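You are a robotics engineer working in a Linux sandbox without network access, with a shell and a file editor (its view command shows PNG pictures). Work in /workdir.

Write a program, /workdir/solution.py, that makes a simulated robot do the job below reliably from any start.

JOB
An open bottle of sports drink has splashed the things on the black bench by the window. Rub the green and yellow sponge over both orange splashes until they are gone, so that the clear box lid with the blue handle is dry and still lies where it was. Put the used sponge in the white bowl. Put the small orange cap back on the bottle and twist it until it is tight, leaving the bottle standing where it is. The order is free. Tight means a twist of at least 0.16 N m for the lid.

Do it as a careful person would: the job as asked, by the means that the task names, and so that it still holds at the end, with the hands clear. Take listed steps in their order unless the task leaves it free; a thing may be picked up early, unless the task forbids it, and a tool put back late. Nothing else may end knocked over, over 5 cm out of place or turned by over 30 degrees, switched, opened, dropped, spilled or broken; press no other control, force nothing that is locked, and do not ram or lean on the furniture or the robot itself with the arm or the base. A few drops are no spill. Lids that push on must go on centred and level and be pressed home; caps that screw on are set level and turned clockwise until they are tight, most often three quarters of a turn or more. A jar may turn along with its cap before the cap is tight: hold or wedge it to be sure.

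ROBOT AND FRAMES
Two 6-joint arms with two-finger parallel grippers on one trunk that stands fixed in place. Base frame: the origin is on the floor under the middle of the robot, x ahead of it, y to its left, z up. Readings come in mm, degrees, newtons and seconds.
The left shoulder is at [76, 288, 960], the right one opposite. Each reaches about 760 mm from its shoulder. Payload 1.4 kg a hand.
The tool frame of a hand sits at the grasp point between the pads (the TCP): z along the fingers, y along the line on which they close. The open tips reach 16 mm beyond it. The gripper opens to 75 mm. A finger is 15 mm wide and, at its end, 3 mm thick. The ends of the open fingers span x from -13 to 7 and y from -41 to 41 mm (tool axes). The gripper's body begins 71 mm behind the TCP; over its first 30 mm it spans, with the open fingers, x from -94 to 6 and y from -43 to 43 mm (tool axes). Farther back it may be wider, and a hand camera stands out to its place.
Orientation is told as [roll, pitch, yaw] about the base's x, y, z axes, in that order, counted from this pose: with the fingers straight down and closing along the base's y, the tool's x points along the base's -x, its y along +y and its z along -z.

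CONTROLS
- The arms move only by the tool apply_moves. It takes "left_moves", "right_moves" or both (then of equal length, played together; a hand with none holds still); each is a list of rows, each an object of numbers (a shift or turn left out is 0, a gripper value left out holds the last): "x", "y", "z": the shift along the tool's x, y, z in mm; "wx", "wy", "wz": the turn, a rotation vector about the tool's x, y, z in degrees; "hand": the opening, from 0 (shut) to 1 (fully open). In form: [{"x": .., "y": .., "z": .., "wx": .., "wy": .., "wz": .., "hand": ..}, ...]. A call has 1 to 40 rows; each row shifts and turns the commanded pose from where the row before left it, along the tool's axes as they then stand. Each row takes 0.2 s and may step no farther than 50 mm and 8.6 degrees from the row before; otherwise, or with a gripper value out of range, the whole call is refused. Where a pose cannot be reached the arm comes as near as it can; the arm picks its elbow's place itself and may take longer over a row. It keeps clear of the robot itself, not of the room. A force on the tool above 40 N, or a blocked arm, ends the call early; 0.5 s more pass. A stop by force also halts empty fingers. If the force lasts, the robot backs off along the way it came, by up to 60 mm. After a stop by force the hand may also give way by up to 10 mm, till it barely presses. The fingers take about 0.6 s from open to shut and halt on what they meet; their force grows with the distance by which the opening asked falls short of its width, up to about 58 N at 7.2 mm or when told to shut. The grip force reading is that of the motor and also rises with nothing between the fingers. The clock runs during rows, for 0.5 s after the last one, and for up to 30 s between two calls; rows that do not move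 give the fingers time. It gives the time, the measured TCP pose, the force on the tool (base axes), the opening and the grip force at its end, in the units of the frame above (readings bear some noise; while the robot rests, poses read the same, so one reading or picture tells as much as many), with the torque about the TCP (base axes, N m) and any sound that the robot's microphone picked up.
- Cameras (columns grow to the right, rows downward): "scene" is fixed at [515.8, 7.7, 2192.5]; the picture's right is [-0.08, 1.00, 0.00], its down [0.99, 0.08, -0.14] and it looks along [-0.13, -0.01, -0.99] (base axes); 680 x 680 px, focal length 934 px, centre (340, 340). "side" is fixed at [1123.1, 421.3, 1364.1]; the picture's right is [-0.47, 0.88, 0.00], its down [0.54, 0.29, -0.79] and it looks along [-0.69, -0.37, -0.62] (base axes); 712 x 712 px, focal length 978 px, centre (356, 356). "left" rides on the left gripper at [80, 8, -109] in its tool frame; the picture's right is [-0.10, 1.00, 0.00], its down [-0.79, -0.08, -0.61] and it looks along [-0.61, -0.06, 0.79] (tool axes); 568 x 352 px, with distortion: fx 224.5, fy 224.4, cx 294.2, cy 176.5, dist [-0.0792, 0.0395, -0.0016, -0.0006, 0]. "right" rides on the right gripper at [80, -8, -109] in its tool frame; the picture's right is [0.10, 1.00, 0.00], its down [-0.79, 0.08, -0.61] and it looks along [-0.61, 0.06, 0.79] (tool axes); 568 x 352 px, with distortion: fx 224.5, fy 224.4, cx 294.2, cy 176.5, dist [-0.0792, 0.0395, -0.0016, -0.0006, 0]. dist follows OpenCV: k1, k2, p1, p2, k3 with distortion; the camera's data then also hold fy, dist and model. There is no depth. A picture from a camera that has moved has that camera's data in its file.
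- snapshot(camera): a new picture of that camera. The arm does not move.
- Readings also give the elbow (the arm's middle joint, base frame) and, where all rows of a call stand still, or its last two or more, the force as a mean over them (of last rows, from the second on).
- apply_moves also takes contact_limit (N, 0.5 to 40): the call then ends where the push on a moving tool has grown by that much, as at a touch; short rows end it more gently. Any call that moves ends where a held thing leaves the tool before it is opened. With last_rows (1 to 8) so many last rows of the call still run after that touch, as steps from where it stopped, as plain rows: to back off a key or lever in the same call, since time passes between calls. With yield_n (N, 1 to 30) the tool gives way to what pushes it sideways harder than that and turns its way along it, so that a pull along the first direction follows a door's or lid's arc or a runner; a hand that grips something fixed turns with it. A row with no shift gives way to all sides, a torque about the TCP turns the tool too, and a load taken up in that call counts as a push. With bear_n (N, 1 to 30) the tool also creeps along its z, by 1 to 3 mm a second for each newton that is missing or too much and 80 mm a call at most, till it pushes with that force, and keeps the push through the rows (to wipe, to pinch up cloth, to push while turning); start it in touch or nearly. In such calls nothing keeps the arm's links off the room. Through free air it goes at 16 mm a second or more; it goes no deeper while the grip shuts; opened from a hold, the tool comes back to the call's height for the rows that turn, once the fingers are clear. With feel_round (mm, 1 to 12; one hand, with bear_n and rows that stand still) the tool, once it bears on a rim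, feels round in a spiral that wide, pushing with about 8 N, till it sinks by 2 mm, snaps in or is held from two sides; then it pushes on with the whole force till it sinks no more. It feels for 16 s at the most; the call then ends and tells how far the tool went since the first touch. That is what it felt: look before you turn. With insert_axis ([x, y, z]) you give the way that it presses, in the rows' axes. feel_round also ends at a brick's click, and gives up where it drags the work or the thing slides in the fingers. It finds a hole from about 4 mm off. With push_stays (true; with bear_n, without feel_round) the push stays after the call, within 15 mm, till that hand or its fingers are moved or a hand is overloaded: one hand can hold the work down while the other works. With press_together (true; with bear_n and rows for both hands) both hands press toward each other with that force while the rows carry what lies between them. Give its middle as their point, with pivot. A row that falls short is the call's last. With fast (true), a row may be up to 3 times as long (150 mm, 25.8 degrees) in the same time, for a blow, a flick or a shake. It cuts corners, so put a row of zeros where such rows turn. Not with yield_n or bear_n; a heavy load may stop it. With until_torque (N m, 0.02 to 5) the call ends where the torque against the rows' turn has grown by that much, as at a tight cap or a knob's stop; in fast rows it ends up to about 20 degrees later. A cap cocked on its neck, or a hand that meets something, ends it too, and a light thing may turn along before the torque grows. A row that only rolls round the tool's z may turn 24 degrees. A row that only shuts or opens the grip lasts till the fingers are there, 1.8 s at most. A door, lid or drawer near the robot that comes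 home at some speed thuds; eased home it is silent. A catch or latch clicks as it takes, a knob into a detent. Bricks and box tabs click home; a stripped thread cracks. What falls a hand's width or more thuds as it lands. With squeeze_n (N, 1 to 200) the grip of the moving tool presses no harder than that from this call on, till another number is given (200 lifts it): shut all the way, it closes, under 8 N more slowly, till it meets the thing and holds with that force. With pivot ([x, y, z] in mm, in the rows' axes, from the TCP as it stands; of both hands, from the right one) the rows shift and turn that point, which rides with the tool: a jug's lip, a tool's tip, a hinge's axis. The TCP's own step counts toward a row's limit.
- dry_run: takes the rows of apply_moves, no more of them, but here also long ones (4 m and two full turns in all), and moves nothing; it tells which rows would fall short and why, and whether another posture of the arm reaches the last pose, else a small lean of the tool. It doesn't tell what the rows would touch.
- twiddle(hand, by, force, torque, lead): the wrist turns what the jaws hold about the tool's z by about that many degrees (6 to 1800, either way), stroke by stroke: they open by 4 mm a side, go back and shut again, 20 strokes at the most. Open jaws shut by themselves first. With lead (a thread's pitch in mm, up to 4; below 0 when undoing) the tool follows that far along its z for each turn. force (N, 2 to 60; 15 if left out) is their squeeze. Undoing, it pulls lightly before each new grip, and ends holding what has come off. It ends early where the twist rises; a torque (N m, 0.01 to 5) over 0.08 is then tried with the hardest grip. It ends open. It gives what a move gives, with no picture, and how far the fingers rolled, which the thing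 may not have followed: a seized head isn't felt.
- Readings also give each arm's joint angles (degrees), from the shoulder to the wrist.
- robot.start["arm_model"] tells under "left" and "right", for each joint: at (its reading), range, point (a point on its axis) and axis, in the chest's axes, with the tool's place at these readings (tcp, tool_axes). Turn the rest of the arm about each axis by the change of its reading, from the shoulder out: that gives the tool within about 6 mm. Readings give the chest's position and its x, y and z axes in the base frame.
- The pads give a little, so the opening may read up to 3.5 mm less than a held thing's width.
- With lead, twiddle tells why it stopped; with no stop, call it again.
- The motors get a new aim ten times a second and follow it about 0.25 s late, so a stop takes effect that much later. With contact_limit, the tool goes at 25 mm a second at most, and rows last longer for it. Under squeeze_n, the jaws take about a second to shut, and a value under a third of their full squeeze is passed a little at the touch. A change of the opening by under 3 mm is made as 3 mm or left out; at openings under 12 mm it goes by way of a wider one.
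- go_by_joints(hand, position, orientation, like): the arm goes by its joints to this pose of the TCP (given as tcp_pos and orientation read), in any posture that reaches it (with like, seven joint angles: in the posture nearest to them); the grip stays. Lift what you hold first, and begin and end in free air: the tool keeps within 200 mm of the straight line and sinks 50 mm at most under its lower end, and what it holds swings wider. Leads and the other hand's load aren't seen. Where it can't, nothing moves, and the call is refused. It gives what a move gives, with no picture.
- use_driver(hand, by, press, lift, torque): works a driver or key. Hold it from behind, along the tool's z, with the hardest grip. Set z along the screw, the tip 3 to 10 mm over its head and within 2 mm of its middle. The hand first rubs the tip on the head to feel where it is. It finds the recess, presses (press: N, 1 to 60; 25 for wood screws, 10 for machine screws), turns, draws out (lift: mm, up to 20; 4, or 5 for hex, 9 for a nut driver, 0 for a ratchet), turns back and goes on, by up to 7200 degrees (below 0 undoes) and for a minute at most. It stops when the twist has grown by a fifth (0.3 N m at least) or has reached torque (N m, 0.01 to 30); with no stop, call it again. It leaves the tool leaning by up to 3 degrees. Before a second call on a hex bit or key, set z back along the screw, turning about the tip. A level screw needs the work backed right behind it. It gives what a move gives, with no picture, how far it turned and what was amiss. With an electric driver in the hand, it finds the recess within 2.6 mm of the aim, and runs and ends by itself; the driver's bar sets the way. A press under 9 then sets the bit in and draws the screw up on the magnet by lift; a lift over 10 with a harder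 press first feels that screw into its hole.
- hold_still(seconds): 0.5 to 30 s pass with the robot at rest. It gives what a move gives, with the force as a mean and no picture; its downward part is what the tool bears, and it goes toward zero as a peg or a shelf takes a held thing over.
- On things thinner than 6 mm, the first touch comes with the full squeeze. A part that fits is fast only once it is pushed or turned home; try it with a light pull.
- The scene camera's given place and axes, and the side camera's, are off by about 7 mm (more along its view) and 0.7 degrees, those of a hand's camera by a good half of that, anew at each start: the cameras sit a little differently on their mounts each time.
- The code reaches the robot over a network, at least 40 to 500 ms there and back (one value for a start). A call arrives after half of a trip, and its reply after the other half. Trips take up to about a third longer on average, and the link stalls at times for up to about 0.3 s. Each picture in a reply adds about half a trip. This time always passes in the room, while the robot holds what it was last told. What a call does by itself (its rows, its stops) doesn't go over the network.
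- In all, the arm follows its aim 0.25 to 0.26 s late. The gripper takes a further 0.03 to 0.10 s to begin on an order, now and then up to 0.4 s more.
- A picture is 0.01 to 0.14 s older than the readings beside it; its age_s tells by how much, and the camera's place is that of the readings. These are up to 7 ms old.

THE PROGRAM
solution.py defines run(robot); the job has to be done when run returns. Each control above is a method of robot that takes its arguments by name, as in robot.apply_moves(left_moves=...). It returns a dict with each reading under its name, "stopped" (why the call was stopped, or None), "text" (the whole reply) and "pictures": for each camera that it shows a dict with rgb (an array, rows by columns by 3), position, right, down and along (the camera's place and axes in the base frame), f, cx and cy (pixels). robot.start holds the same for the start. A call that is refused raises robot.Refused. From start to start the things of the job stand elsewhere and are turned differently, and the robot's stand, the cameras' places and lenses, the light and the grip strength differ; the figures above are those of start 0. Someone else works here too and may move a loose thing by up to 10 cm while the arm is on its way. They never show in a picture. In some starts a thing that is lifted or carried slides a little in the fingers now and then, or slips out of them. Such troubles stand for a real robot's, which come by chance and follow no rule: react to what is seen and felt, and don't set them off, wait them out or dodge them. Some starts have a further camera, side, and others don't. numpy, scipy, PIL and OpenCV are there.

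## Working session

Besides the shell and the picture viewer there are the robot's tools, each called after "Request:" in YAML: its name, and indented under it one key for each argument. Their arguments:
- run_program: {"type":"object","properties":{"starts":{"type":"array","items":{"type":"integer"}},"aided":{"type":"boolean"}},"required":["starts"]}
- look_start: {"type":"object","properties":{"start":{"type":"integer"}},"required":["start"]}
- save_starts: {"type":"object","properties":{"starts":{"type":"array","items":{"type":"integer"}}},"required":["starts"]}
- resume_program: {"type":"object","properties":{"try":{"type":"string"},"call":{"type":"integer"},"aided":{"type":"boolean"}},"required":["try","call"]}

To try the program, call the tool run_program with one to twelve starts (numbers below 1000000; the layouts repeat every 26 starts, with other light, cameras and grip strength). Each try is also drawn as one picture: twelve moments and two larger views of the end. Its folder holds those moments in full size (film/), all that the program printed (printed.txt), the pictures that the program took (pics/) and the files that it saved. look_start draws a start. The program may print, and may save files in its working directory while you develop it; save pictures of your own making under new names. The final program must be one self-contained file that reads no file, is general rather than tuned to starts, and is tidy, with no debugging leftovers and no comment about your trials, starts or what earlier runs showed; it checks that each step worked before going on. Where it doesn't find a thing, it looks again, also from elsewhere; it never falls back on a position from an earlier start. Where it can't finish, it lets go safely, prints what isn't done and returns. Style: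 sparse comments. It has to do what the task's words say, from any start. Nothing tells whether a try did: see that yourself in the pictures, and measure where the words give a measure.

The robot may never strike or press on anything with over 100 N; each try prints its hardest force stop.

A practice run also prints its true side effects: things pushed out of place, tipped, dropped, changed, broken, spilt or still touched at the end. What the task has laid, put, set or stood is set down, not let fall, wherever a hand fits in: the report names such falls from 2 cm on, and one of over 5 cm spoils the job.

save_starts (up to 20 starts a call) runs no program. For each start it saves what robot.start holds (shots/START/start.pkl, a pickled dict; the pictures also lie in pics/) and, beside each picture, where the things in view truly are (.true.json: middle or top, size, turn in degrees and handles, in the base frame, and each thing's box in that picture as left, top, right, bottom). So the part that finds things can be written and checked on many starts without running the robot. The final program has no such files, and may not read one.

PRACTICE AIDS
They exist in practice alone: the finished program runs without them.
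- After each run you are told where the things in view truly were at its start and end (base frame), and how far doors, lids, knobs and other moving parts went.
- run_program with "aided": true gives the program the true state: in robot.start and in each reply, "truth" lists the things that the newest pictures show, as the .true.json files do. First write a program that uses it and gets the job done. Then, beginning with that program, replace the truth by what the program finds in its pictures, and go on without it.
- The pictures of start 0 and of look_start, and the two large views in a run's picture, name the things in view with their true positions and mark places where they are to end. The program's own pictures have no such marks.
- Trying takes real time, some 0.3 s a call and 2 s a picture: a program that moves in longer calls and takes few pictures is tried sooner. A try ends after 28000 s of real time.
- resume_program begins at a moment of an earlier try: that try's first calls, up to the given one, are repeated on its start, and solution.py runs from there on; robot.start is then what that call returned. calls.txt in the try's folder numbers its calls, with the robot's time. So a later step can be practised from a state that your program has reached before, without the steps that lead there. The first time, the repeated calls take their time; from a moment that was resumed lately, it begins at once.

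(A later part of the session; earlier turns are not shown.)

View /workdir/dev/m0.png

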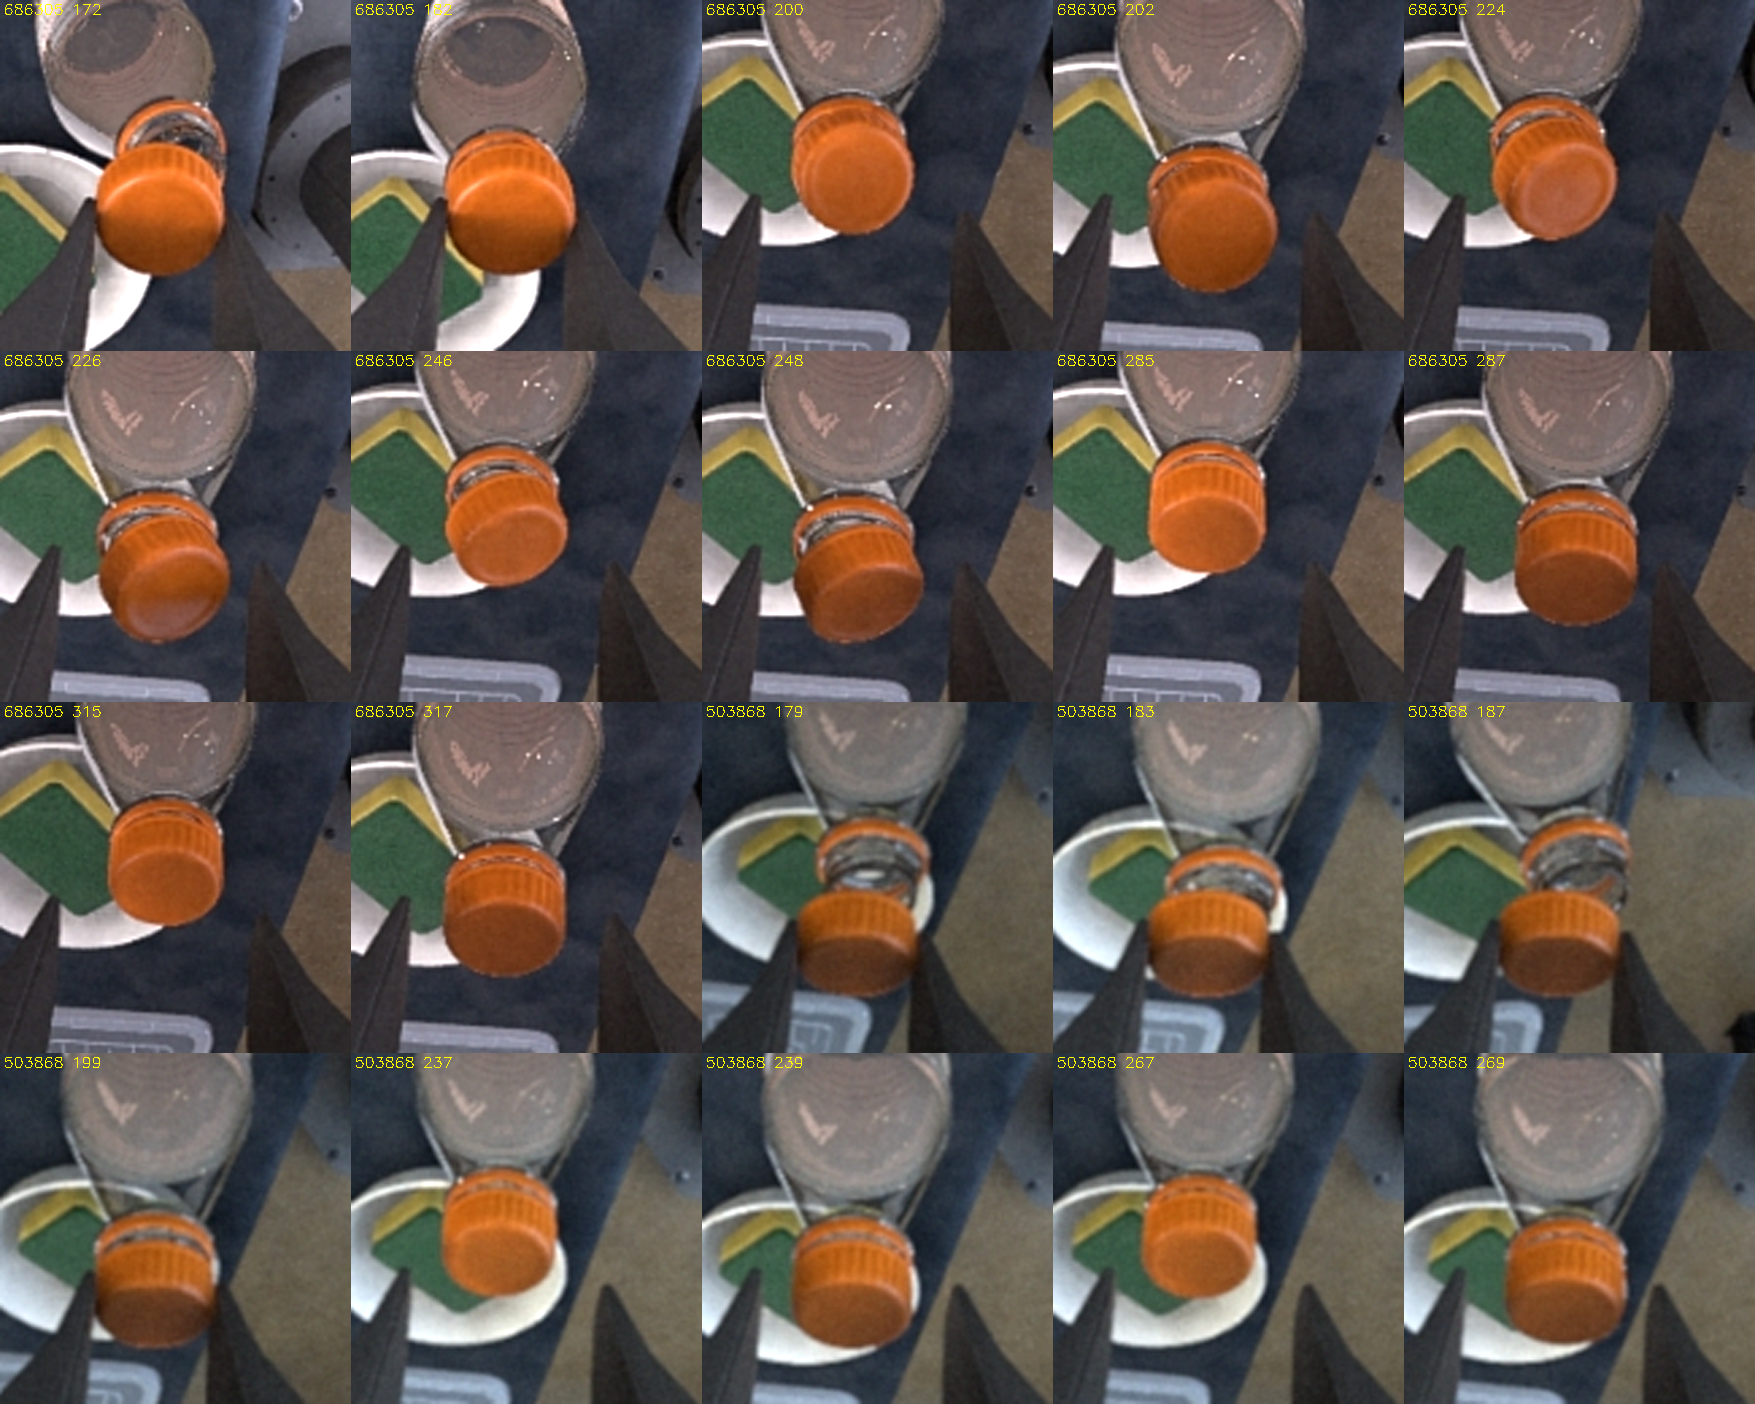

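```bash
cd /workdir && ls src dev old | head -120; cat dev/all.sh; cat dev/tidy.py; sed -n 1,180p solution.py
```

```text
dev:
all.sh
b.sh
base.py
build.sh
cal.pkl
cal.py
cal2.py
common.py
crop.py
cs.sh
dbg.py
e1.py
e10.py
e11.py
e12.py
e13.py
e14.py
e15.py
e16.py
e17.py
e18.py
e2.py
e3.py
e4.py
e42a.png
e42b.png
e5.py
e6.py
e7.py
e8.py
e9.py
ed.py
f.sh
fault.py
faults.txt
kin.py
lay.py
log.txt
m0.png
m1.png
mm.py
mo.py
mont.py
off.py
pic.py
replay.py
s.sh
sp.pkl
sum.py
t1.py
t10.py
t11.py
t12.py
t13.py
t14.py
t15.py
t16.py
t17.py
t18.py
t19.py
t2.py
t20.py
t21.py
t22.py
t23.py
t24.py
t25.py
t26.py
t27.py
t28.py
t29.py
t3.py
t30.py
t31.py
t32.py
t33.py
t34.py
t4.py
t5.py
t6.py
t7.py
t8.py
t9.py
taken
tidy.py
tip.py
tip2.py
vis.py

old:
final_a.py
final_b.py
sol_030.py
src_v1
src_v2

src:
a_geo.py
b_vis.py
c_map.py
d_arm.py
e_room.py
f_see.py
g_cap.py
h_wipe.py
i_run.py
#!/bin/bash
cd /workdir; dev/b.sh src/h_wipe.py src/g_cap.py src/i_run.py
import re,ast
parts=[open(f'/workdir/src/{n}.py').read() for n in 'a_geo b_vis c_map d_arm e_room f_see h_wipe g_cap i_run'.split()]
s='\n\n\n'.join(p.strip('\n') for p in parts)+'\n'
s=''.join(l for l in s.splitlines(True) if not re.match(r'\s*P\(',l) and '#DEV' not in l)
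s=re.sub(r'\n{4,}','\n\n\n',s)
t=ast.parse(s); open('/workdir/solution.py','w').write(s)
for i,l in enumerate(s.split('\n'),1):
    if len(l)>120 or l!=l.rstrip(): print('long',i,len(l))
names=[n.id for n in ast.walk(t) if isinstance(n,ast.Name) and isinstance(n.ctx,ast.Load)]+[n.attr for n in ast.walk(t) if isinstance(n,ast.Attribute) and isinstance(n.ctx,ast.Load)]
for n in ast.walk(t):
    if isinstance(n,(ast.FunctionDef,ast.ClassDef)) and n.name not in names and not n.name.startswith('__') and n.name!='run': print('unused def',n.name)
    if isinstance(n,ast.Attribute) and isinstance(n.ctx,ast.Store) and n.attr not in names: print('unused attr',n.attr,n.lineno)
    if isinstance(n,ast.Name) and isinstance(n.ctx,ast.Store) and n.id not in names and n.id!='_': print('unused name',n.id,n.lineno)
    if isinstance(n,ast.FunctionDef):
        loads={m.id for m in ast.walk(n) if isinstance(m,ast.Name) and isinstance(m.ctx,ast.Load)}
        for m in ast.walk(n):
            if isinstance(m,ast.Name) and isinstance(m.ctx,ast.Store) and m.id not in loads and m.id!='_': print('unused local',n.name,m.id)
        for a in n.args.args:
            if a.arg not in loads and a.arg!='self': print('unused arg',n.name,a.arg)
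assert 'P' not in names and 'Spy' not in names
print(len(s.split('\n')),'lines')
"""Wipe the splashed box lid, lay the sponge in the bowl and screw the cap onto the bottle."""

from itertools import islice, product

import cv2
import numpy as np
from scipy.ndimage import gaussian_filter1d, map_coordinates
from scipy.spatial.transform import Rotation

# Lengths in mm, angles in degrees, forces in N; a pose is a 4x4 matrix in the base frame.
BENCH = 440.0
UP = np.array([0.0, 0.0, 1.0])
FINGERS_DOWN = np.diag([-1.0, 1.0, -1.0])
ARM_ROOT = {"left": np.array([60.0, 300.0, 960.0]), "right": np.array([60.0, -300.0, 960.0])}
UPPER_ARM, FOREARM, WRIST_LINK, SHOULDER_OFFSET = 264.0, 252.2, 73.9, 20.0
WRIST_IN_TOOL = np.array([-44.0, 0.0, -166.4])
FULL_OPENING = 75.0


def unit(v):
    return v / (np.linalg.norm(v, axis=-1, keepdims=True) + 1e-12)


def wrap(angle, period=360.0):
    return (angle + period / 2) % period - period / 2


def rot(vector):
    return Rotation.from_rotvec(np.asarray(vector, float), degrees=True).as_matrix()


def rotvec(matrix):
    return Rotation.from_matrix(matrix).as_rotvec(degrees=True)


def pose(position=(0, 0, 0), matrix=None):
    T = np.eye(4)
    T[:3, 3] = position
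    if matrix is not None:
        T[:3, :3] = matrix
    return T


def inverse(T):
    return pose(-T[:3, :3].T @ T[:3, 3], T[:3, :3].T)


def apply(T, points):
    return np.asarray(points, float) @ T[:3, :3].T + T[:3, 3]


def shifted(T, shift):
    return pose(T[:3, 3] + shift, T[:3, :3])


def nudged(T, twist):
    """T turned about its own origin by twist[:3] and shifted by twist[3:], in base axes."""
    return pose(T[:3, 3] + twist[3:], rot(twist[:3]) @ T[:3, :3])


def twist_between(A, B):
    return np.r_[rotvec(B[:3, :3] @ A[:3, :3].T), B[:3, 3] - A[:3, 3]]


def heading(T):
    return np.degrees(np.arctan2(T[1, 0], T[0, 0]))


def bearing(side, point):
    x, y = point[:2] - ARM_ROOT[side][:2]
    return np.degrees(np.arctan2(y, x))


def lean(yaw, tilt):
    """Tool axes with the fingers leaning by tilt from straight down toward the bearing yaw."""
    return rot([0, 0, yaw]) @ rot([0, -tilt, 0]) @ FINGERS_DOWN


class Posture:
    """The arm's joints for a tool pose."""

    def __init__(self, side, T):
        x, _, z = T[:3, :3].T
        root, wrist = ARM_ROOT[side], apply(T, WRIST_IN_TOOL)
        out = unit((wrist - root) * [1, 1, 0])
        across = np.array([-out[1], out[0], 0.0])
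        link = unit(z - (z @ across) * across)
        shoulder, knuckle = root + SHOULDER_OFFSET * out, wrist - WRIST_LINK * link
        span = knuckle - shoulder
        self.stretch = np.linalg.norm(span)
        cosine = (self.stretch ** 2 - UPPER_ARM ** 2 - FOREARM ** 2) / (2 * UPPER_ARM * FOREARM)
        bend = np.arccos(np.clip(cosine, -1, 1))
        rise = np.arctan2(span[2], span @ out) + np.arctan2(
            FOREARM * np.sin(bend), UPPER_ARM + FOREARM * np.cos(bend))
        elbow = shoulder + UPPER_ARM * (np.cos(rise) * out + np.sin(rise) * UP)
        swing = np.cross(across, link)
        pitch = np.arctan2(link @ out, link[2]) % (2 * np.pi)
        self.joints = np.degrees([
            np.arctan2(out[1], out[0]), np.pi / 2 - rise, bend, pitch - np.pi / 2 + rise - bend,
            np.arcsin(z @ across), np.arctan2(x @ np.cross(z, swing), x @ swing)]) + [0, 0, 13.7, -13.7, 0, 0]
        self.axes = np.array([UP, across, across, across, -swing, z])
        self.points = np.array([root, shoulder, elbow, knuckle, wrist, wrist])
        self.T, self.tcp = T, T[:3, 3]

    def jacobian(self):
        return np.vstack([self.axes.T, np.radians(np.cross(self.axes, self.tcp - self.points)).T])

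    def bent(self, angles):
        """The tool's pose after the joints have turned by these angles."""
        T = self.T
        for axis, point, angle in list(zip(self.axes, self.points, angles))[::-1]:
            T = pose(point, rot(axis * angle)) @ pose(-point) @ T
        return T

    def torques(self, force, point):
        """What each joint gives, in N m, for the tool to push with this force at this point."""
        return (np.cross(self.axes, point - self.points) @ force) / 1000

    def reachable(self, stretch=508.0, roll=110.0):
        q = np.abs(self.joints)
        return self.stretch < stretch and q[2] < 165 and q[3] < 82 and q[4] < 75 and q[5] < roll


def circle(radius, z, n=48):
    a = (np.arange(n) + 0.5) * 2 * np.pi / n
    return np.c_[radius * np.cos(a), radius * np.sin(a), np.full(n, float(z))]


def turned(*profile):
    return np.vstack([circle(radius, z) for radius, z in profile])


def slab(length, width, corner, *heights):
    c = turned(*[(corner, z) for z in heights])
    return c + np.sign(c) * [length / 2 - corner, width / 2 - corner, 0]


def finger_end(sign, opening):
    corners = np.array([[4.3, 0, 15.8], [4.3, 2.6, 15.8], [-8, 0, 15.8], [-8, 2.6, 15.8],
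                        [4.6, 0, 2], [4.6, 6.0, 2], [-12, 0, 2], [-12, 6.0, 2]])
    return (corners + [0, opening / 2, 0]) * [1, sign, 1]


def finger_hull(sign, opening):
    corners = np.array([[6, 0, -71], [6, 28, -71], [-80, 0, -71], [-80, 28, -71]])
    return np.vstack([finger_end(sign, opening), (corners + [0, opening / 2, 0]) * [1, sign, 1]])


CAP_HEIGHT, CAP_RADIUS = 13.0, 15.7
RING_HEIGHT, BOTTLE_HEIGHT, BOTTLE_RADIUS = 200.0, 213.0, 32.0
SPONGE_SIZE = np.array([90.0, 60.0, 32.0])
BOWL_RADIUS, BOWL_HEIGHT = 84.0, 46.0
LID_HEIGHT = 13.0

# For each thing: the convex parts whose outlines show, as (colour, points, samples).
PARTS = {
    "bowl": [("white", turned((BOWL_RADIUS, BOWL_HEIGHT), (76, 30), (66, 15), (46, 0)), 60)],
    "sponge": [("green", slab(90, 60, 6, 26, 32), 48)],
    "cap": [("orange", turned((CAP_RADIUS, 0.9), (CAP_RADIUS, 10.9), (CAP_RADIUS - 1.2, 12.1)), 40)],
    "bottle": [("orange", turned((16, RING_HEIGHT - 1.5), (16, RING_HEIGHT + 1.5)), 40)],
    "lid": [("blue", slab(55, 110, 1, 15, 21) + [3, 0, 0], 40), ("grey", slab(212, 336, 34, 0, 10), 60)],
}
TURNS = {"sponge": np.arange(0, 180, 10), "lid": np.arange(0, 360, 10)}


def stencil(name, x, y):
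    """How the thing looks from above: (height, colour, picture)."""
    r = np.hypot(x, y)
    if name == "bowl":
        return BOWL_HEIGHT, "white", r < BOWL_RADIUS
    if name == "sponge":
        return SPONGE_SIZE[2], "green", (abs(x) < 45) & (abs(y) < 30)
    if name == "cap":
        return CAP_HEIGHT / 2, "orange", r < CAP_RADIUS
    if name == "bottle":
        return RING_HEIGHT, "orange", np.exp(-((r - 14.8) / 2.2) ** 2)
    return 20.0, "blue", (abs(x - 3) < 27.5) & (abs(y) < 55) & ((x > 16) | (abs(y) > 41))


STENCIL_SIZE = {"bowl": (100, 4.0), "sponge": (66, 3.0), "cap": (27, 1.5), "bottle": (23, 1.0), "lid": (72, 3.0)}
```

```bash
cd /workdir && sed -n 180,610p solution.py
```

```text
STENCIL_SIZE = {"bowl": (100, 4.0), "sponge": (66, 3.0), "cap": (27, 1.5), "bottle": (23, 1.0), "lid": (72, 3.0)}


class View:
    """A picture; T is the camera's pose, and for a hand camera `reading` is the tool's as read."""

    def __init__(self, name, picture, reading=None, opening=None):
        self.name, self.reading, self.opening = name, reading, opening
        self.rgb = np.asarray(picture["rgb"], np.float32)
        self.size = np.array(self.rgb.shape[1::-1])
        u, _, vt = np.linalg.svd(np.array([picture["right"], picture["down"], picture["along"]], float).T)
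        self.given = self.T = pose(picture["position"], u @ vt)
        self.f = float(picture["f"])
        self.K = np.array([[self.f, 0, picture["cx"] - 0.5], [0, picture.get("fy", self.f), picture["cy"] - 0.5],
                           [0, 0, 1]])
        self.dist = np.array(picture.get("dist", np.zeros(5)), float)
        self.clear = np.ones(self.rgb.shape[:2], np.uint8)
        r, g, b = cv2.GaussianBlur(self.rgb, (0, 0), 0.6).transpose(2, 0, 1)
        self.colour = {"white": np.minimum(np.minimum(r, g), b), "green": np.minimum(g - r, g - b), "blue": b - r,
                       "orange": r - g, "grey": (r + g + b) / 3, "dark": -r}

    def project(self, points):
        C = apply(inverse(self.T), points)
        depth = np.maximum(C[..., 2], 1e-3)
        x, y = C[..., 0] / depth, C[..., 1] / depth
        r = np.minimum(x * x + y * y, 6.0)
        k1, k2, p1, p2, k3 = self.dist
        gain = 1 + r * (k1 + r * (k2 + r * k3))
        xy = np.stack([x * gain + 2 * p1 * x * y + p2 * (r + 2 * x * x),
                       y * gain + p1 * (r + 2 * y * y) + 2 * p2 * x * y], -1)
        return np.clip(xy * np.diag(self.K)[:2] + self.K[:2, 2], -1e4, 1e4)

    def rays(self, pixels):
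        """Directions in the camera's own axes."""
        xy = cv2.undistortPointsIter(np.asarray(pixels, float).reshape(-1, 1, 2), self.K, self.dist, None, None,
                                     (3, 30, 1e-6)).reshape(-1, 2)
        return unit(np.c_[xy, np.ones(len(xy))])

    def sees(self, points):
        uv = self.project(points)
        return map_coordinates(self.clear, [uv[..., 1], uv[..., 0]], order=0) > 0

    def hide(self, points, margin=3):
        """Mark the pixels behind a convex body as blocked."""
        rim = self.outline(points, 60)[0]
        if len(rim):
            blocked = np.zeros_like(self.clear)
            cv2.fillPoly(blocked, [np.round(self.project(rim)).astype(np.int32)], 1)
            self.clear &= 1 - cv2.dilate(blocked, np.ones((2 * margin + 1,) * 2, np.uint8))

    def sample(self, image, points):
        uv = self.project(points).astype(np.float32)
        return cv2.remap(image, uv[..., 0], uv[..., 1], cv2.INTER_LINEAR)

    def outline(self, points, count):
        """Points spread along the silhouette of a convex body, and its outward normals in the picture."""
        C = apply(inverse(self.T), points)
        points, C = points[C[:, 2] > 10], C[C[:, 2] > 10]
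        if len(points) < 4:
            return np.zeros((0, 3)), np.zeros((0, 2))
        xy = (C[:, :2] / C[:, 2:]).astype(np.float32)
        hull = cv2.convexHull(xy, returnPoints=False)[:, 0]
        hull = np.r_[hull, hull[0]]
        length = np.r_[0, np.cumsum(np.linalg.norm(np.diff(xy[hull], axis=0), axis=1))]
        at = (np.arange(count) + 0.5) / count * length[-1]
        k = np.searchsorted(length, at) - 1
        a, b = points[hull[k]], points[hull[k + 1]]
        rim = a + ((at - length[k]) / (length[k + 1] - length[k]))[:, None] * (b - a)
        along = unit(self.project(rim + 0.01 * (b - a)) - self.project(rim))
        return rim, np.c_[along[:, 1], -along[:, 0]]

    def edges(self, colour, rim, normals, reach):
        """For each rim point the steepest fall of the colour near it, as a plane through the camera."""
        uv, steps = self.project(rim), np.arange(-reach - 2, reach + 2.01, 0.25)
        line = uv[:, None] + steps[None, :, None] * normals[:, None]
        where = [line[..., 1], line[..., 0]]
        visible = map_coordinates(self.clear, where, order=0).all(1)
        profile = map_coordinates(self.colour[colour], where, order=1, mode="nearest")
        fall = -4 * gaussian_filter1d(profile, 3, axis=1, order=1, mode="nearest")
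        k, i = np.argmax(fall[:, 8:-8], 1) + 8, np.arange(len(uv))
        a, b, c = fall[i, k - 1], fall[i, k], fall[i, k + 1]
        typical = np.percentile(b[visible], 75) if visible.any() else 0
        found = visible & (b > max(2.0, 0.3 * typical)) & (b >= a) & (b >= c)
        edge = uv + (steps[k] + 0.125 * (a - c) / np.minimum(a - 2 * b + c, -1e-9))[:, None] * normals
        edge[~found] = self.size / 2
        ray = self.rays(edge)
        plane = unit(np.cross(ray, self.rays(edge + normals[:, ::-1] * [-1, 1]) - ray))
        outward = self.rays(edge + normals) - ray
        return plane / ((plane * outward).sum(1, keepdims=True) + 1e-12), found, visible


class Sight:
    """Edges of one thing in one view: its own points, and the planes in which they were seen."""

    def __init__(self, view, parts, T, reach, keep=None):
        self.view, self.parts, self.keep = view, parts, keep
        points, planes, self.visible, self.total = [np.zeros((0, 3))], [np.zeros((0, 3))], 0, 0
        for colour, body, count in parts:
            rim, normals = view.outline(apply(T, body), count)
            if keep is not None and len(rim):
                wanted = keep(rim)
                rim, normals = rim[wanted], normals[wanted]
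            self.total += len(rim)
            if len(rim):
                plane, found, visible = view.edges(colour, rim, normals, reach)
                points.append(apply(inverse(T), rim[found]))
                planes.append(plane[found])
                self.visible += visible.sum()
        self.points, self.planes = np.vstack(points), np.vstack(planes)

    def misfit(self, T):
        """Pixels by which the outline at T lies outside the edges, and their slope for a twist of T."""
        points = apply(T, self.points)
        ray = points - self.view.T[:3, 3]
        slope = self.planes @ self.view.T[:3, :3].T / np.linalg.norm(ray, axis=1, keepdims=True)
        return (slope * ray).sum(1), np.c_[np.radians(np.cross(points - T[:3, 3], slope)), slope]


NARROW, WIDE = (6, 4, 2.5, 2, 1.5), (12, 8, 4, 2.5, 2, 1.5)


def flat(spread):
    """The spread of a thing that can only slide."""
    return np.array([0, 0, 0, spread, spread, 0.0])


def match(view, parts, T, spread, reaches=NARROW, keep=None):
    """Fit a thing's pose to its edges; spread is how far each part of the twist may be off."""
    twist, prior = np.zeros(6), np.diag(1 / np.maximum(spread, 1e-3) ** 2)
    for reach in reaches:
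        sight = Sight(view, parts, nudged(T, twist), reach, keep)
        for _ in range(4):
            error, slope = sight.misfit(nudged(T, twist))
            weight = 1 / (1 + (error / max(0.5, reach / 3)) ** 2) / 0.7 ** 2
            twist = twist - np.linalg.solve(slope.T * weight @ slope + prior,
                                            slope.T @ (weight * error) + prior @ twist)
    sight.T = nudged(T, twist)
    sight.good = int((abs(sight.misfit(sight.T)[0]) < 0.9).sum())
    sight.quality = sight.good / max(sight.visible, 0.4 * sight.total, 1)
    return sight


def candidates(view, name, zone, count=3):
    """Places where a thing's stencil matches the picture spread out at the thing's height."""
    half, step = STENCIL_SIZE[name]
    height, colour, _ = stencil(name, 0.0, 0.0)
    x0, x1, y0, y1 = zone
    X, Y = np.meshgrid(np.arange(x0 - half, x1 + half, step), np.arange(y0 - half, y1 + half, step), indexing="ij")
    grid = np.stack([X, Y, np.full_like(X, BENCH + height)], -1)
    tone = view.colour[colour] if colour == "white" else view.colour[colour] / (view.colour["grey"] + 30) * 150
    plan = view.sample(np.maximum(tone, 0) * view.clear, grid)
    offsets = np.arange(-int(half / step), int(half / step) + 1) * step
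    x, y = np.meshgrid(offsets, offsets, indexing="ij")
    turns = TURNS.get(name, [0])
    scores = []
    for turn in turns:
        c, s = np.cos(np.radians(turn)), np.sin(np.radians(turn))
        shape = stencil(name, c * x + s * y, c * y - s * x)[2].astype(np.float32)
        shape -= shape.mean()
        contrast = cv2.matchTemplate(plan, shape, cv2.TM_CCORR) / (shape ** 2).sum()
        likeness = np.maximum(cv2.matchTemplate(plan, shape, cv2.TM_CCOEFF_NORMED), 0)
        scores.append(likeness * np.clip(contrast / 25, 0, 1))
    score, best = np.max(scores, 0), np.argmax(scores, 0)
    found = []
    for _ in range(count):
        i, j = np.unravel_index(np.argmax(score), score.shape)
        if score[i, j] > 0.3:
            place = [X[i, j] - offsets[0], Y[i, j] - offsets[0], BENCH]
            found.append((float(score[i, j]), pose(place, rot([0, 0, turns[best[i, j]]]))))
        cv2.circle(score, (int(j), int(i)), int(half / step), 0, -1)
    return found


class Unknown:
    """Some numbers to be estimated, with the spread that they are expected to have about zero."""

    def __init__(self, spread):
        self.spread = np.array(spread, float)
        self.value = np.zeros(len(self.spread))


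class Place(Unknown):
    """Where a thing stands for as long as nobody moves it; a perched one lies on another."""

    def __init__(self, T, perched=False):
        super().__init__([6, 6, 30, 100, 100, 10] if perched else [0.01, 0.01, 30, 100, 100, 0.4])
        self.perched, self.first = perched, pose([T[0, 3], T[1, 3], BENCH + 12 * perched], rot([0, 0, heading(T)]))

    @property
    def T(self):
        return nudged(self.first, self.value)


class Survey:
    """Bundle adjustment of the things' places, one arm's joint errors and the cameras' mounts."""

    def __init__(self, side):
        self.side = side
        self.joints = Unknown([1.0, 1.5, 2.5, 3.5, 2.0, 3.0, 0.7, 0.7, 0.7])
        self.mounts = {side: Unknown([0.3, 0.3, 0.3, 3.5, 3.0, 4.0]), "scene": Unknown([0.5, 0.5, 0.5, 5, 5, 10])}
        self.places, self.sights, self.views = {}, [], []

    def error_slope(self, reading):
        """How the tool's true pose follows the joints' zero errors and their sag under the arm's weight."""
        posture = Posture(self.side, reading)
        J = posture.jacobian()
        out = np.cross(posture.axes[1], UP)
        overhang = (apply(reading, [-44, 0, -110]) - posture.points[1:4]) @ out
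        return np.c_[J, J[:, 1:4] * (overhang - [400, 200, 0]) / 200]

    def true_pose(self, reading):
        return nudged(reading, self.error_slope(reading) @ self.joints.value)

    def add_view(self, view):
        if view.reading is None:
            view.slack = Unknown([0.01] * 6)
        else:
            view.slack = Unknown([0.15, 0.15, 0.15, 0.8, 0.8, 0.8])
            view.slope = self.error_slope(view.reading)
        for old in self.views[:-2]:
            old.rgb = old.colour = old.clear = None
        self.views.append(view)
        self.aim(view)

    def aim(self, view):
        mount = self.mounts[view.name].value
        view.T = view.given @ pose(mount[3:], rot(mount[:3]))
        if view.reading is not None:
            view.tool = nudged(view.reading, view.slope @ self.joints.value + view.slack.value)
            view.T = view.tool @ inverse(view.reading) @ view.T

    def add_sight(self, sight, place):
        """place None stands for the fingers of the view's own hand."""
        sight.place, sight.blur = place, Unknown([0.3])
        self.sights.append(sight)

    def terms(self, sight):
        """A sight's misfit in pixels and its slope for each unknown."""
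        view = sight.view
        T = view.tool if sight.place is None else sight.place.T
        error, slope = sight.misfit(T)

        def about(point):
            return np.c_[slope[:, :3] + np.radians(np.cross(T[:3, 3] - point, slope[:, 3:])), slope[:, 3:]]

        camera_axes = np.kron(np.eye(2), view.T[:3, :3])
        slopes = [(self.mounts[view.name], -about(view.T[:3, 3]) @ camera_axes),
                  (sight.blur, np.ones((len(error), 1)))]
        if sight.place is not None:
            slopes.append((sight.place, slope))
            if view.reading is not None:
                by_tool = -about(view.tool[:3, 3])
                slopes += [(view.slack, by_tool), (self.joints, by_tool @ view.slope)]
        return error + sight.blur.value, slopes

    def solve(self, tolerances=(3, 1.5, 0.7, 0.7)):
        for tolerance in tolerances:
            terms = [self.terms(sight) for sight in self.sights]
            unknowns = list(dict.fromkeys(unknown for _, slopes in terms for unknown, _ in slopes))
            if not unknowns:
                return
            ends = np.cumsum([len(unknown.value) for unknown in unknowns])
            index = {unknown: np.arange(end - len(unknown.value), end) for unknown, end in zip(unknowns, ends)}
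            prior = 1 / np.concatenate([unknown.spread for unknown in unknowns]) ** 2
            normal, pull = np.diag(prior), prior * np.concatenate([unknown.value for unknown in unknowns])
            for error, slopes in terms:
                at = np.concatenate([index[unknown] for unknown, _ in slopes])
                slope = np.hstack([part for _, part in slopes])
                weight = 1 / (1 + (error / tolerance) ** 2) / 0.8 ** 2
                normal[np.ix_(at, at)] += slope.T * weight @ slope
                pull[at] += slope.T @ (weight * error)
            step = np.linalg.solve(normal, pull)
            for unknown in unknowns:
                unknown.value = unknown.value - step[index[unknown]]
            for view in self.views:
                self.aim(view)


CRUISE = 770.0
JOINT_PLAY = np.array([0.13, 0.7, 0.33, 0.22, 0.22, 0.22])
JOINT_STIFFNESS = np.radians([80.0, 80.0, 80.0, 10.0, 10.0, 10.0])
MOST_BEND = np.array([8.6, 8.6, 8.6, 15.0, 15.0, 15.0])  # led much farther, the arm counts as blocked
ROW_KEYS = "x", "y", "z", "wx", "wy", "wz"


class Trouble(Exception):
    """A step did not work out."""


def line(A, B, step=30.0, turn=5.0):
    """Poses from A to B, easing out toward the end."""
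    twist = twist_between(A, B)
    count = int(np.ceil(max(np.linalg.norm(twist[3:]) / step, np.linalg.norm(twist[:3]) / turn, 1e-3)))
    shares = np.cumsum([1.0] * count + ([0.6, 0.3, 0.1] if count > 1 else [0.3]))
    return [nudged(A, twist * share / shares[-1]) for share in shares]


class Arm:
    """Moves one arm in true poses, allowing for its reading errors and for the friction in its joints."""

    def __init__(self, robot, side, survey):
        self.robot, self.side, self.survey = robot, side, survey
        self.note(robot.start)
        self.command = self.reading
        self.mount = inverse(self.reading) @ View(side, robot.start["pictures"][side]).given
        self.last_view, self.bend = None, np.zeros(6)

    def note(self, reply):
        self.reply = reply
        turn = Rotation.from_euler("xyz", reply[self.side + "_orientation"], degrees=True).as_matrix()
        self.reading = pose(reply[self.side + "_tcp_pos"], turn @ FINGERS_DOWN)
        self.opening, self.squeeze = reply[self.side + "_opening"], reply[self.side + "_grasp_force"]
        self.force, self.torque = reply[self.side + "_contact_force"], reply[self.side + "_wrist_torque"]

    def true(self, reading):
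        T = self.survey.true_pose(reading)
        if self.last_view is None:
            return T
        away = np.linalg.norm(twist_between(self.last_view.reading, reading) * [3, 3, 3, 1, 1, 1])
        return nudged(T, self.last_view.slack.value * np.exp(-(away / 120) ** 2))

    @property
    def T(self):
        return self.true(self.reading)

    def as_read(self, T):
        reading = T
        for _ in range(4):
            reading = nudged(reading, twist_between(self.true(reading), T))
        return reading

    def joints(self, reading):
        return Posture(self.side, reading).joints

    def reaches(self, T, stretch=500.0, roll=110.0):
        return Posture(self.side, self.as_read(T)).reachable(stretch, roll)

    def send(self, commands, opening=None, **options):
        rows = []
        for command in commands:
            start, twist = self.command, twist_between(self.command, command)
            parts = int(max(np.linalg.norm(twist[:3]) / 8.5, np.linalg.norm(twist[3:]) / 49)) + 1
            for part in range(1, parts + 1):
                before, self.command = self.command, nudged(start, twist * part / parts)
                step = inverse(before) @ self.command
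                rows.append(dict(zip(ROW_KEYS, map(float, np.r_[step[:3, 3], rotvec(step[:3, :3])]))))
        if opening is not None:
            rows[0]["hand"] = float(np.clip(opening / FULL_OPENING, 0, 1))
        for k in range(0, len(rows), 40):
            reply = self.robot.apply_moves(**{self.side + "_moves": rows[k:k + 40]}, **options)
            self.note(reply)
            stopped = reply["stopped"] or next((key for key in reply if "out of reach" in key), None)
            if stopped:
                self.relax()
                raise Trouble(stopped)

    def relax(self):
        """Command the pose that the arm is in, so that the command is known again."""
        self.command, self.bend = self.reading, np.zeros(6)
        self.note(self.robot.go_by_joints(
            hand=self.side, position=self.reply[self.side + "_tcp_pos"],
            orientation=self.reply[self.side + "_orientation"], like=self.reply[self.side + "_joint angles"]))

    def follow(self, readings, play=JOINT_PLAY, force=(0, 0, 0), point=(0, 0, 0), afresh=False, **options):
        """Lead each joint by its play, so that it arrives in spite of its friction, and by its share of a
        force to be exerted at a point of the tool. Joints that stay keep their aim, unless afresh."""
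        at = self.joints(self.reading)
        aim = at if afresh else self.joints(self.command) - self.bend
        commands, bend = [], self.bend
        for k, reading in enumerate(readings):
            posture, T = Posture(self.side, reading), self.true(reading)
            moving = abs(posture.joints - at) > 0.04
            aim = np.where(moving, posture.joints + play * np.sign(posture.joints - at), aim)
            at = np.where(moving, posture.joints, at)
            wanted = Posture(self.side, T).torques(force, apply(T, point)) / JOINT_STIFFNESS
            wanted /= max(1, max(abs(wanted) / MOST_BEND))
            self.bend = bend + (wanted - bend) * min(1, (k + 1) / min(4, len(readings)))
            commands.append(posture.bent(aim + self.bend - posture.joints))
        self.send(commands, **options)
        if np.linalg.norm((self.reading - readings[-1])[:3, 3]) > 25:
            raise Trouble("the hand is not where it was sent")

    def move(self, T, step=30.0, **options):
        self.follow(line(self.reading, self.as_read(T), step), **options)

    def travel(self, T, **options):
        """Straight up, across above everything on the bench, and straight down."""
        if self.T[2, 3] < CRUISE - 15:
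            self.move(shifted(self.T, [0, 0, CRUISE - self.T[2, 3]]))
        top = shifted(T, [0, 0, max(0.0, CRUISE - T[2, 3])])
        if abs(self.joints(self.reading)[5] - self.joints(top)[5]) > 130:
            halfway = (self.T[:3, 3] + top[:3, 3]) / 2
            self.move(pose(halfway, lean(bearing(self.side, halfway), 15)))
        self.move(top, **options)
        if T[2, 3] < CRUISE:
            self.move(T)

    def settle(self, T, tolerance=1.2, tries=3):
        """Creep to T, pulling a little harder on the joints that stick."""
        goal, play = self.as_read(T), JOINT_PLAY
        for _ in range(tries):
            off = twist_between(self.reading, goal)
            if np.linalg.norm(off[3:]) < tolerance and np.linalg.norm(off[:3]) < tolerance:
                return True
            before = self.joints(self.reading)
            self.follow(line(self.reading, goal, 3.0, 1.0), play)
            wanted, moved = self.joints(goal) - before, self.joints(self.reading) - before
            play = np.where((abs(wanted) > 0.06) & (abs(moved) < 0.4 * abs(wanted)), play + 0.1, JOINT_PLAY)
        return False

    def feel_down(self, T, push=2.5, point=(0, 0, 0), steps=6):
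        """Sink along the plumb line through T till the tool rests on something."""
        for step in range(steps):
            before = self.T[2, 3]
            self.follow([self.as_read(shifted(T, (before - 1 - T[2, 3]) * UP))] * 3, force=-push * UP, point=point)
            if step and before - self.T[2, 3] < 0.5:
                return
        raise Trouble("the hand met nothing where it should have")

    def grip(self, opening, **options):
        self.send([self.command], opening, **options)

    def look(self):
        picture = self.robot.snapshot(camera=self.side)["pictures"][self.side]
        view = View(self.side, picture, self.reading, self.opening)
        view.given = self.reading @ self.mount
        self.survey.add_view(view)
        self.last_view = view
        return view
```

```bash
cd /workdir && sed -n 684,1000p solution.py
```

```text
PERIOD = {"sponge": 180.0, "lid": 360.0}
BODY = {"cap": PARTS["cap"][0][1], "sponge": slab(96, 64, 6, -4, 34)}
OPENING = {"cap": 55.0, "sponge": FULL_OPENING}
TIP_HEIGHT = {"cap": 2.0, "sponge": 10.0}
FOOT = {"cap": 16.0, "sponge": 45.0, "bottle": 32.0, "bowl": 46.0, "lid": 106.0}
CAP_SQUEEZE = 40.0
SPONGE_SQUEEZE, SPONGE_PINCH = 7.0, 32.0  # pinched much thinner, foam squirts out of the fingers

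# Place, yaw and tilt for the left hand; the right one's are mirrored.
REST = (330, 330, 850), 0, 0
OUTLOOKS = [((400, 150, 800), 0, -20), ((400, 150, 800), -70, 0), ((400, 150, 800), 50, 0), ((420, 230, 770), 0, 10),
            ((450, 350, 790), 20, -5), ((390, 10, 780), -20, 5), ((490, 170, 780), 0, 5)]
SHOVE = 30.0


class Hand:
    """An arm with its camera and its own survey of the bench: finds, picks and sets down things."""

    def __init__(self, robot, side):
        self.robot, self.side, self.survey = robot, side, Survey(side)
        self.arm = Arm(robot, side, self.survey)
        self.held = self.grip = None
        self.calibrated = self.shoved = False

    def where(self, name):
        if name not in self.survey.places:
            raise Trouble(f"the {name} is not to be seen")
        return self.survey.places[name].T

    def things(self, *but):
        return {name: place.T for name, place in self.survey.places.items() if name not in but}

    def perched(self, name, T):
        """Whether a thing seen at T lies on the lid or in the bowl."""
        under = {other: place for other, place in self.things().items() if other in ("lid", "bowl")}
        return name in BODY and gap_between(np.array([[T[0, 3], T[1, 3], BENCH]]), under) < FOOT[name] / 2

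    def go_to(self, position, yaw, tilt, **options):
        sign = 1 if self.side == "left" else -1
        self.arm.travel(pose(np.multiply(position, [1, sign, 1]), lean(yaw * sign, tilt)), **options)

    def picture(self, margin=3, hide_held=True):
        view = self.arm.look()
        for sign in (-1, 1):
            view.hide(apply(view.tool, finger_hull(sign, view.opening)), margin)
        if self.held and hide_held:
            view.hide(apply(view.tool @ self.grip, BODY[self.held]), 2)
        return view

    def measure_fingers(self):
        view = self.arm.look()
        parts = [("dark", finger_end(sign, view.opening), 40) for sign in (-1, 1)]

        def tips(rim):
            own = apply(inverse(view.tool), rim)
            return (own[:, 2] > 4) & (own[:, 0] > -6)

        sight = match(view, parts, view.tool, np.array([0, 0, 0, 4, 4, 4]), (8, 6, 4, 2.5, 2, 1.5), tips)
        if sight.quality > 0.6:
            self.survey.add_sight(sight, None)
            self.survey.solve()

    def find(self, view, name, tolerance):
        """The best sight of a thing in the view, and whether it is where it was."""
        place = self.survey.places.get(name)
        if place is not None:
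            sight = match(view, PARTS[name], place.T, np.array([1, 1, 3, 3, 3, 3.0]))
            if sight.quality > 0.6 and tolerance < 30:
                return sight, True
        best = None
        for score, guess in candidates(view, name, BENCH_ZONE, 2):
            sight = match(view, PARTS[name], guess, np.array([2, 2, 8, 10, 10, 10.0]))
            stayed = place is not None and np.linalg.norm((guess - place.T)[:2, 3]) < tolerance
            merit = score * sight.quality + 0.15 * stayed
            if merit > 0.5 and (best is None or merit > best[0]):
                best = merit, sight, stayed
        return best[1:] if best else (None, False)

    def observe(self, view, names=PARTS):
        """Add what the view shows to the survey, and return the names of the things seen."""
        earlier = {sight.view for sight in self.survey.sights if sight.view.name == view.name and sight.place}
        practised = len(earlier) >= (1 if view.name == "scene" else 3)
        seen = set()
        for name in [name for name in names if name != self.held]:
            sight, stayed = self.find(view, name, 15 if practised else 80)
            if sight is None:
                continue
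            if not stayed:
                self.survey.places[name] = Place(sight.T, self.perched(name, sight.T))
            turn = heading(sight.T) - heading(self.where(name))
            if name in PERIOD:
                turn -= wrap(turn, PERIOD[name])
            sight.points = sight.points @ rot([0, 0, turn]).T
            self.survey.add_sight(sight, self.survey.places[name])
            seen.add(name)
        self.survey.solve()
        return seen

    def look(self, *names):
        return self.observe(self.picture(), names or PARTS)

    def picture_from_above(self):
        view = View("scene", self.robot.snapshot(camera="scene")["pictures"]["scene"])
        self.survey.add_view(view)
        centres, radii = arm_spheres(self.side, self.arm.T, self.arm.opening)
        for part in (slice(None, -7), slice(-7, None)):
            view.hide((centres[part, None] + radii[part, None, None] * circle(1, 0, 8)).reshape(-1, 3), 2)
        if self.held:
            view.hide(apply(self.arm.T @ self.grip, BODY[self.held]))
        return view

    def calibrate(self):
        """Pictures of the fingers and of the things from several sides tell the arm's and the camera's errors."""
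        self.go_to((430, 250, 830), 0, 25)
        for opening in (FULL_OPENING, 30):
            self.arm.grip(opening)
            self.measure_fingers()
        self.arm.grip(FULL_OPENING)
        for outlook in OUTLOOKS[:4]:
            self.go_to(*outlook)
            self.look()
        self.calibrated = True

    def look_around(self, *needed):
        """Look the bench over, and from one place after another while a needed thing is missing."""
        if not self.calibrated:
            self.calibrate()
        seen = self.look() | self.observe(self.picture_from_above())
        for outlook in OUTLOOKS:
            if seen.issuperset(needed):
                return
            self.go_to(*outlook)
            seen |= self.look() | self.observe(self.picture_from_above())
        for name in set(needed) - seen:
            self.survey.places.pop(name, None)

    def confirm(self, *needed):
        """Make sure that nothing has been moved, and that the needed things are in sight."""
        before = self.things()
        self.check_hold()
        view = self.picture()
        seen = self.observe(view, before)
        if not seen.issuperset(needed):
            seen |= self.observe(self.picture_from_above(), before)
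            seen |= {name for name in needed if match(view, PARTS[name], self.where(name), flat(3)).quality > 0.35}
        moved = any(np.linalg.norm((self.where(name) - T)[:2, 3]) > 20 for name, T in before.items())
        if moved or not seen.issuperset(needed):
            raise Trouble("things are not where they were")

    def pick(self, name, yaw, tilt, along=0.0, higher=0.0):
        """If they can, the fingertips first touch the bench: the camera's height then tells the thing's distance."""
        def facing(thing):
            turn = yaw + (wrap(heading(thing) - yaw, PERIOD[name]) if name in PERIOD else 0)
            return pose(thing[:3, 3], rot([0, 0, turn]))

        def goal(thing, clear=2.0):
            return straddle(facing(thing) @ pose([along, 0, 0]), heading(facing(thing)), tilt, clear)

        arm, clear = self.arm, TIP_HEIGHT[name] + higher
        arm.travel(goal(self.where(name), clear + 100), opening=OPENING[name])
        self.confirm()
        arm.move(goal(self.where(name), clear + 30))
        self.confirm(name)
        thing = self.where(name)
        arm.settle(goal(thing, clear + 28), 1.5, 2)
        if not higher and not self.survey.places[name].perched:
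            arm.move(goal(thing), step=5)
            arm.feel_down(goal(thing))
            view = self.picture()
            thing = shifted(thing, (apply(view.tool, finger_end(1, 0))[:, 2].min() - BENCH) * UP)
            sight = match(view, PARTS[name], thing, flat(8) if name == "cap" else np.array([4, 4, 4, 8, 8, 4]), WIDE,
                          lambda rim: ~hidden(view.T[:3, 3], rim, self.things(name, "lid")))
            seen_edge_on = name == "sponge" and tilt > 30
            if sight.quality < (0.4 if name == "cap" else 0.25) and not seen_edge_on:
                raise Trouble(f"the {name} is not where it was")
            thing = sight.T if name == "cap" else thing
        arm.move(goal(thing, clear + 1), step=3)
        arm.settle(goal(thing, clear), 1.5)
        if name == "cap":
            arm.grip(0, squeeze_n=CAP_SQUEEZE)
            view = self.picture(1)
            self.grip = inverse(view.tool) @ facing(match(view, PARTS[name], thing, flat(3.2)).T)
        else:
            self.grip = inverse(arm.T) @ facing(thing)
            self.grip[1, 3] = 0
            arm.grip(SPONGE_PINCH, squeeze_n=SPONGE_SQUEEZE)
        self.held = name
        del self.survey.places[name]
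        arm.move(shifted(arm.T, 20 * UP), step=8)
        self.check_hold()

    def holds(self, name):
        return 27 < self.arm.opening < 34 if name == "cap" else self.arm.squeeze > 1.5

    def check_hold(self):
        name = self.held
        if name and not self.holds(name):
            self.held = None
            raise Trouble(f"the {name} is not in the fingers")

    def carry(self, spot):
        """Bring the held thing to a pose by the lowest way that is clear."""
        arm, goal, things = self.arm, spot @ inverse(self.grip), self.things()
        start = arm.T

        def clear(T):
            return (arm.reaches(T, 508, 115) and clearance(self.side, T, arm.opening, things) > 10
                    and gap_between(apply(T @ self.grip, BODY[self.held][::3]), things) > 8)

        for rise in range(0, 150, 15):
            height = max(start[2, 3], goal[2, 3]) + rise
            ends = [shifted(T, (height - T[2, 3]) * UP) for T in (start, goal)]
            if all(clear(T) for T in line(*ends, 25, 10)):
                for T in ends:
                    arm.move(T)
                    self.check_hold()
                return arm.move(goal)
        arm.travel(goal)

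    def set_down(self, spot):
        """From above the spot, lower the held thing till it rests, let go and rise."""
        arm, T = self.arm, spot @ inverse(self.grip)
        self.check_hold()
        arm.move(shifted(T, 4 * UP), step=5)
        arm.feel_down(T, point=self.grip[:3, 3], steps=14)
        name, self.held = self.held, None
        arm.follow([arm.reading] * 2, afresh=True)
        arm.grip(OPENING[name])
        arm.move(shifted(arm.T, 55 * UP), step=8)

    def bounds(self, name):
        """Between these corners a thing stands no nearer the bench's edges than the others do."""
        if not self.things():
            raise Trouble("the bench is not to be seen")
        feet = np.vstack([apply(T, circle(FOOT[other], 0, 12))[:, :2] for other, T in self.things().items()])
        return feet.min(0) + FOOT[name], feet.max(0) - FOOT[name]

    def free_spots(self):
        """Clear places on the bench to set the held thing down."""
        things, body, options = self.things(), BODY[self.held][::3], []
        low, high = self.bounds(self.held)
        for x in np.arange(low[0], high[0], 20):
            for y in np.arange(low[1], high[1], 20):
                for swing in (0, -30, 30, -60, 60):
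                    spot = pose([x, y, BENCH], rot([0, 0, bearing(self.side, np.array([x, y])) + swing]))
                    gap = gap_between(apply(spot, body), things)
                    if gap > 15:
                        way = np.linalg.norm((spot - self.arm.T)[:2, 3])
                        options.append((min(gap, 35) - 0.05 * (way + abs(swing)), spot))
        for _, spot in sorted(options, key=lambda option: -option[0]):
            T = spot @ inverse(self.grip)
            if self.arm.reaches(T) and room_above(self.side, T, OPENING[self.held], things) > 8:
                yield spot

    def put_on_bench(self, spot=None):
        spot = next(self.free_spots(), None) if spot is None else spot
        if spot is None:
            raise Trouble(f"no room to set the {self.held} down")
        self.carry(shifted(spot, 25 * UP))
        self.confirm()
        self.set_down(spot)

    def shove_path(self, way):
        """The tool's poses before and after it has pushed the bowl along by its rim, or None."""
        bowl, others = self.where("bowl"), self.things("bowl")
        rim = bowl[:3, 3] - BOWL_RADIUS * way + (BOWL_HEIGHT - 4) * UP
        for swing, tilt in product((0, -45, 45, -90, 90), range(0, 41, 10)):
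            start = pose(rim, lean(bearing(self.side, rim) + swing, tilt))
            while room_above(self.side, start, 0, {"bowl": bowl}) < 8 and np.linalg.norm(start[:3, 3] - rim) < 40:
                start = shifted(start, -2 * way)
            ends = start, shifted(start, (SHOVE + 8) * way)
            if np.linalg.norm(start[:3, 3] - rim) < 40 and all(
                    self.arm.reaches(T) and room_above(self.side, T, 0, others) > 8 for T in ends):
                return ends

    def make_room(self, name, merit):
        """Nudge the bowl, just once, to where merit(things) rates the grasp at a thing best."""
        bowl, (low, high), options = self.where("bowl"), self.bounds("bowl"), []
        for way in circle(1, 0, 18):
            moved = shifted(bowl, SHOVE * way)
            if (np.all(low - 10 < moved[:2, 3]) and np.all(moved[:2, 3] < high + 10)
                    and gap_between(apply(moved, PARTS["bowl"][0][1]), self.things("bowl")) > 5):
                options.append((merit({**self.things(name), "bowl": moved}), way))
        paths = (self.shove_path(way) for rating, way in sorted(options, key=lambda option: -option[0]) if rating > 0)
        path = None if self.shoved else next(filter(None, paths), None)
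        if path is None:
            raise Trouble(f"no room for the hand at the {name}")
        start, end = path
        self.arm.travel(shifted(start, 50 * UP), opening=0)
        self.confirm()
        self.arm.move(start, step=8)
        self.shoved = True
        del self.survey.places["bowl"]
        self.arm.move(end, step=4)
        self.arm.move(start, step=8)
        self.go_to(*OUTLOOKS[0], opening=FULL_OPENING)
        self.look_around(name, "bowl")

    def recover(self):
        """After trouble: keep what is still held, else open the fingers, and rise clear of the work."""
        arm = self.arm
        arm.note(self.robot.hold_still(seconds=0.5))
        arm.relax()
        self.survey.places = {name: Place(place.T, place.perched) for name, place in self.survey.places.items()}
        if not (self.held and self.holds(self.held)):
            self.held = None
            arm.grip(max(arm.opening, OPENING["cap"]) if arm.opening < 38 else FULL_OPENING)
        if arm.T[2, 3] < CRUISE:
            arm.move(shifted(arm.T, 40 * UP), step=8)


LID_GRID = np.stack(np.meshgrid(np.arange(-86.0, 87, 2), np.arange(-148.0, 149, 2), [LID_HEIGHT]), -1)[:, :, 0]
LID_ENDS = (abs(LID_GRID[..., 1]) > 66) & (abs(LID_GRID[..., :2]).sum(-1) < 220)
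STROKE, OVERLAP, LANE_RANGE = 55.0, 6.0, (100.0, 125.0)
RUB = np.array([-1.5, 0.0, -3.0])
```

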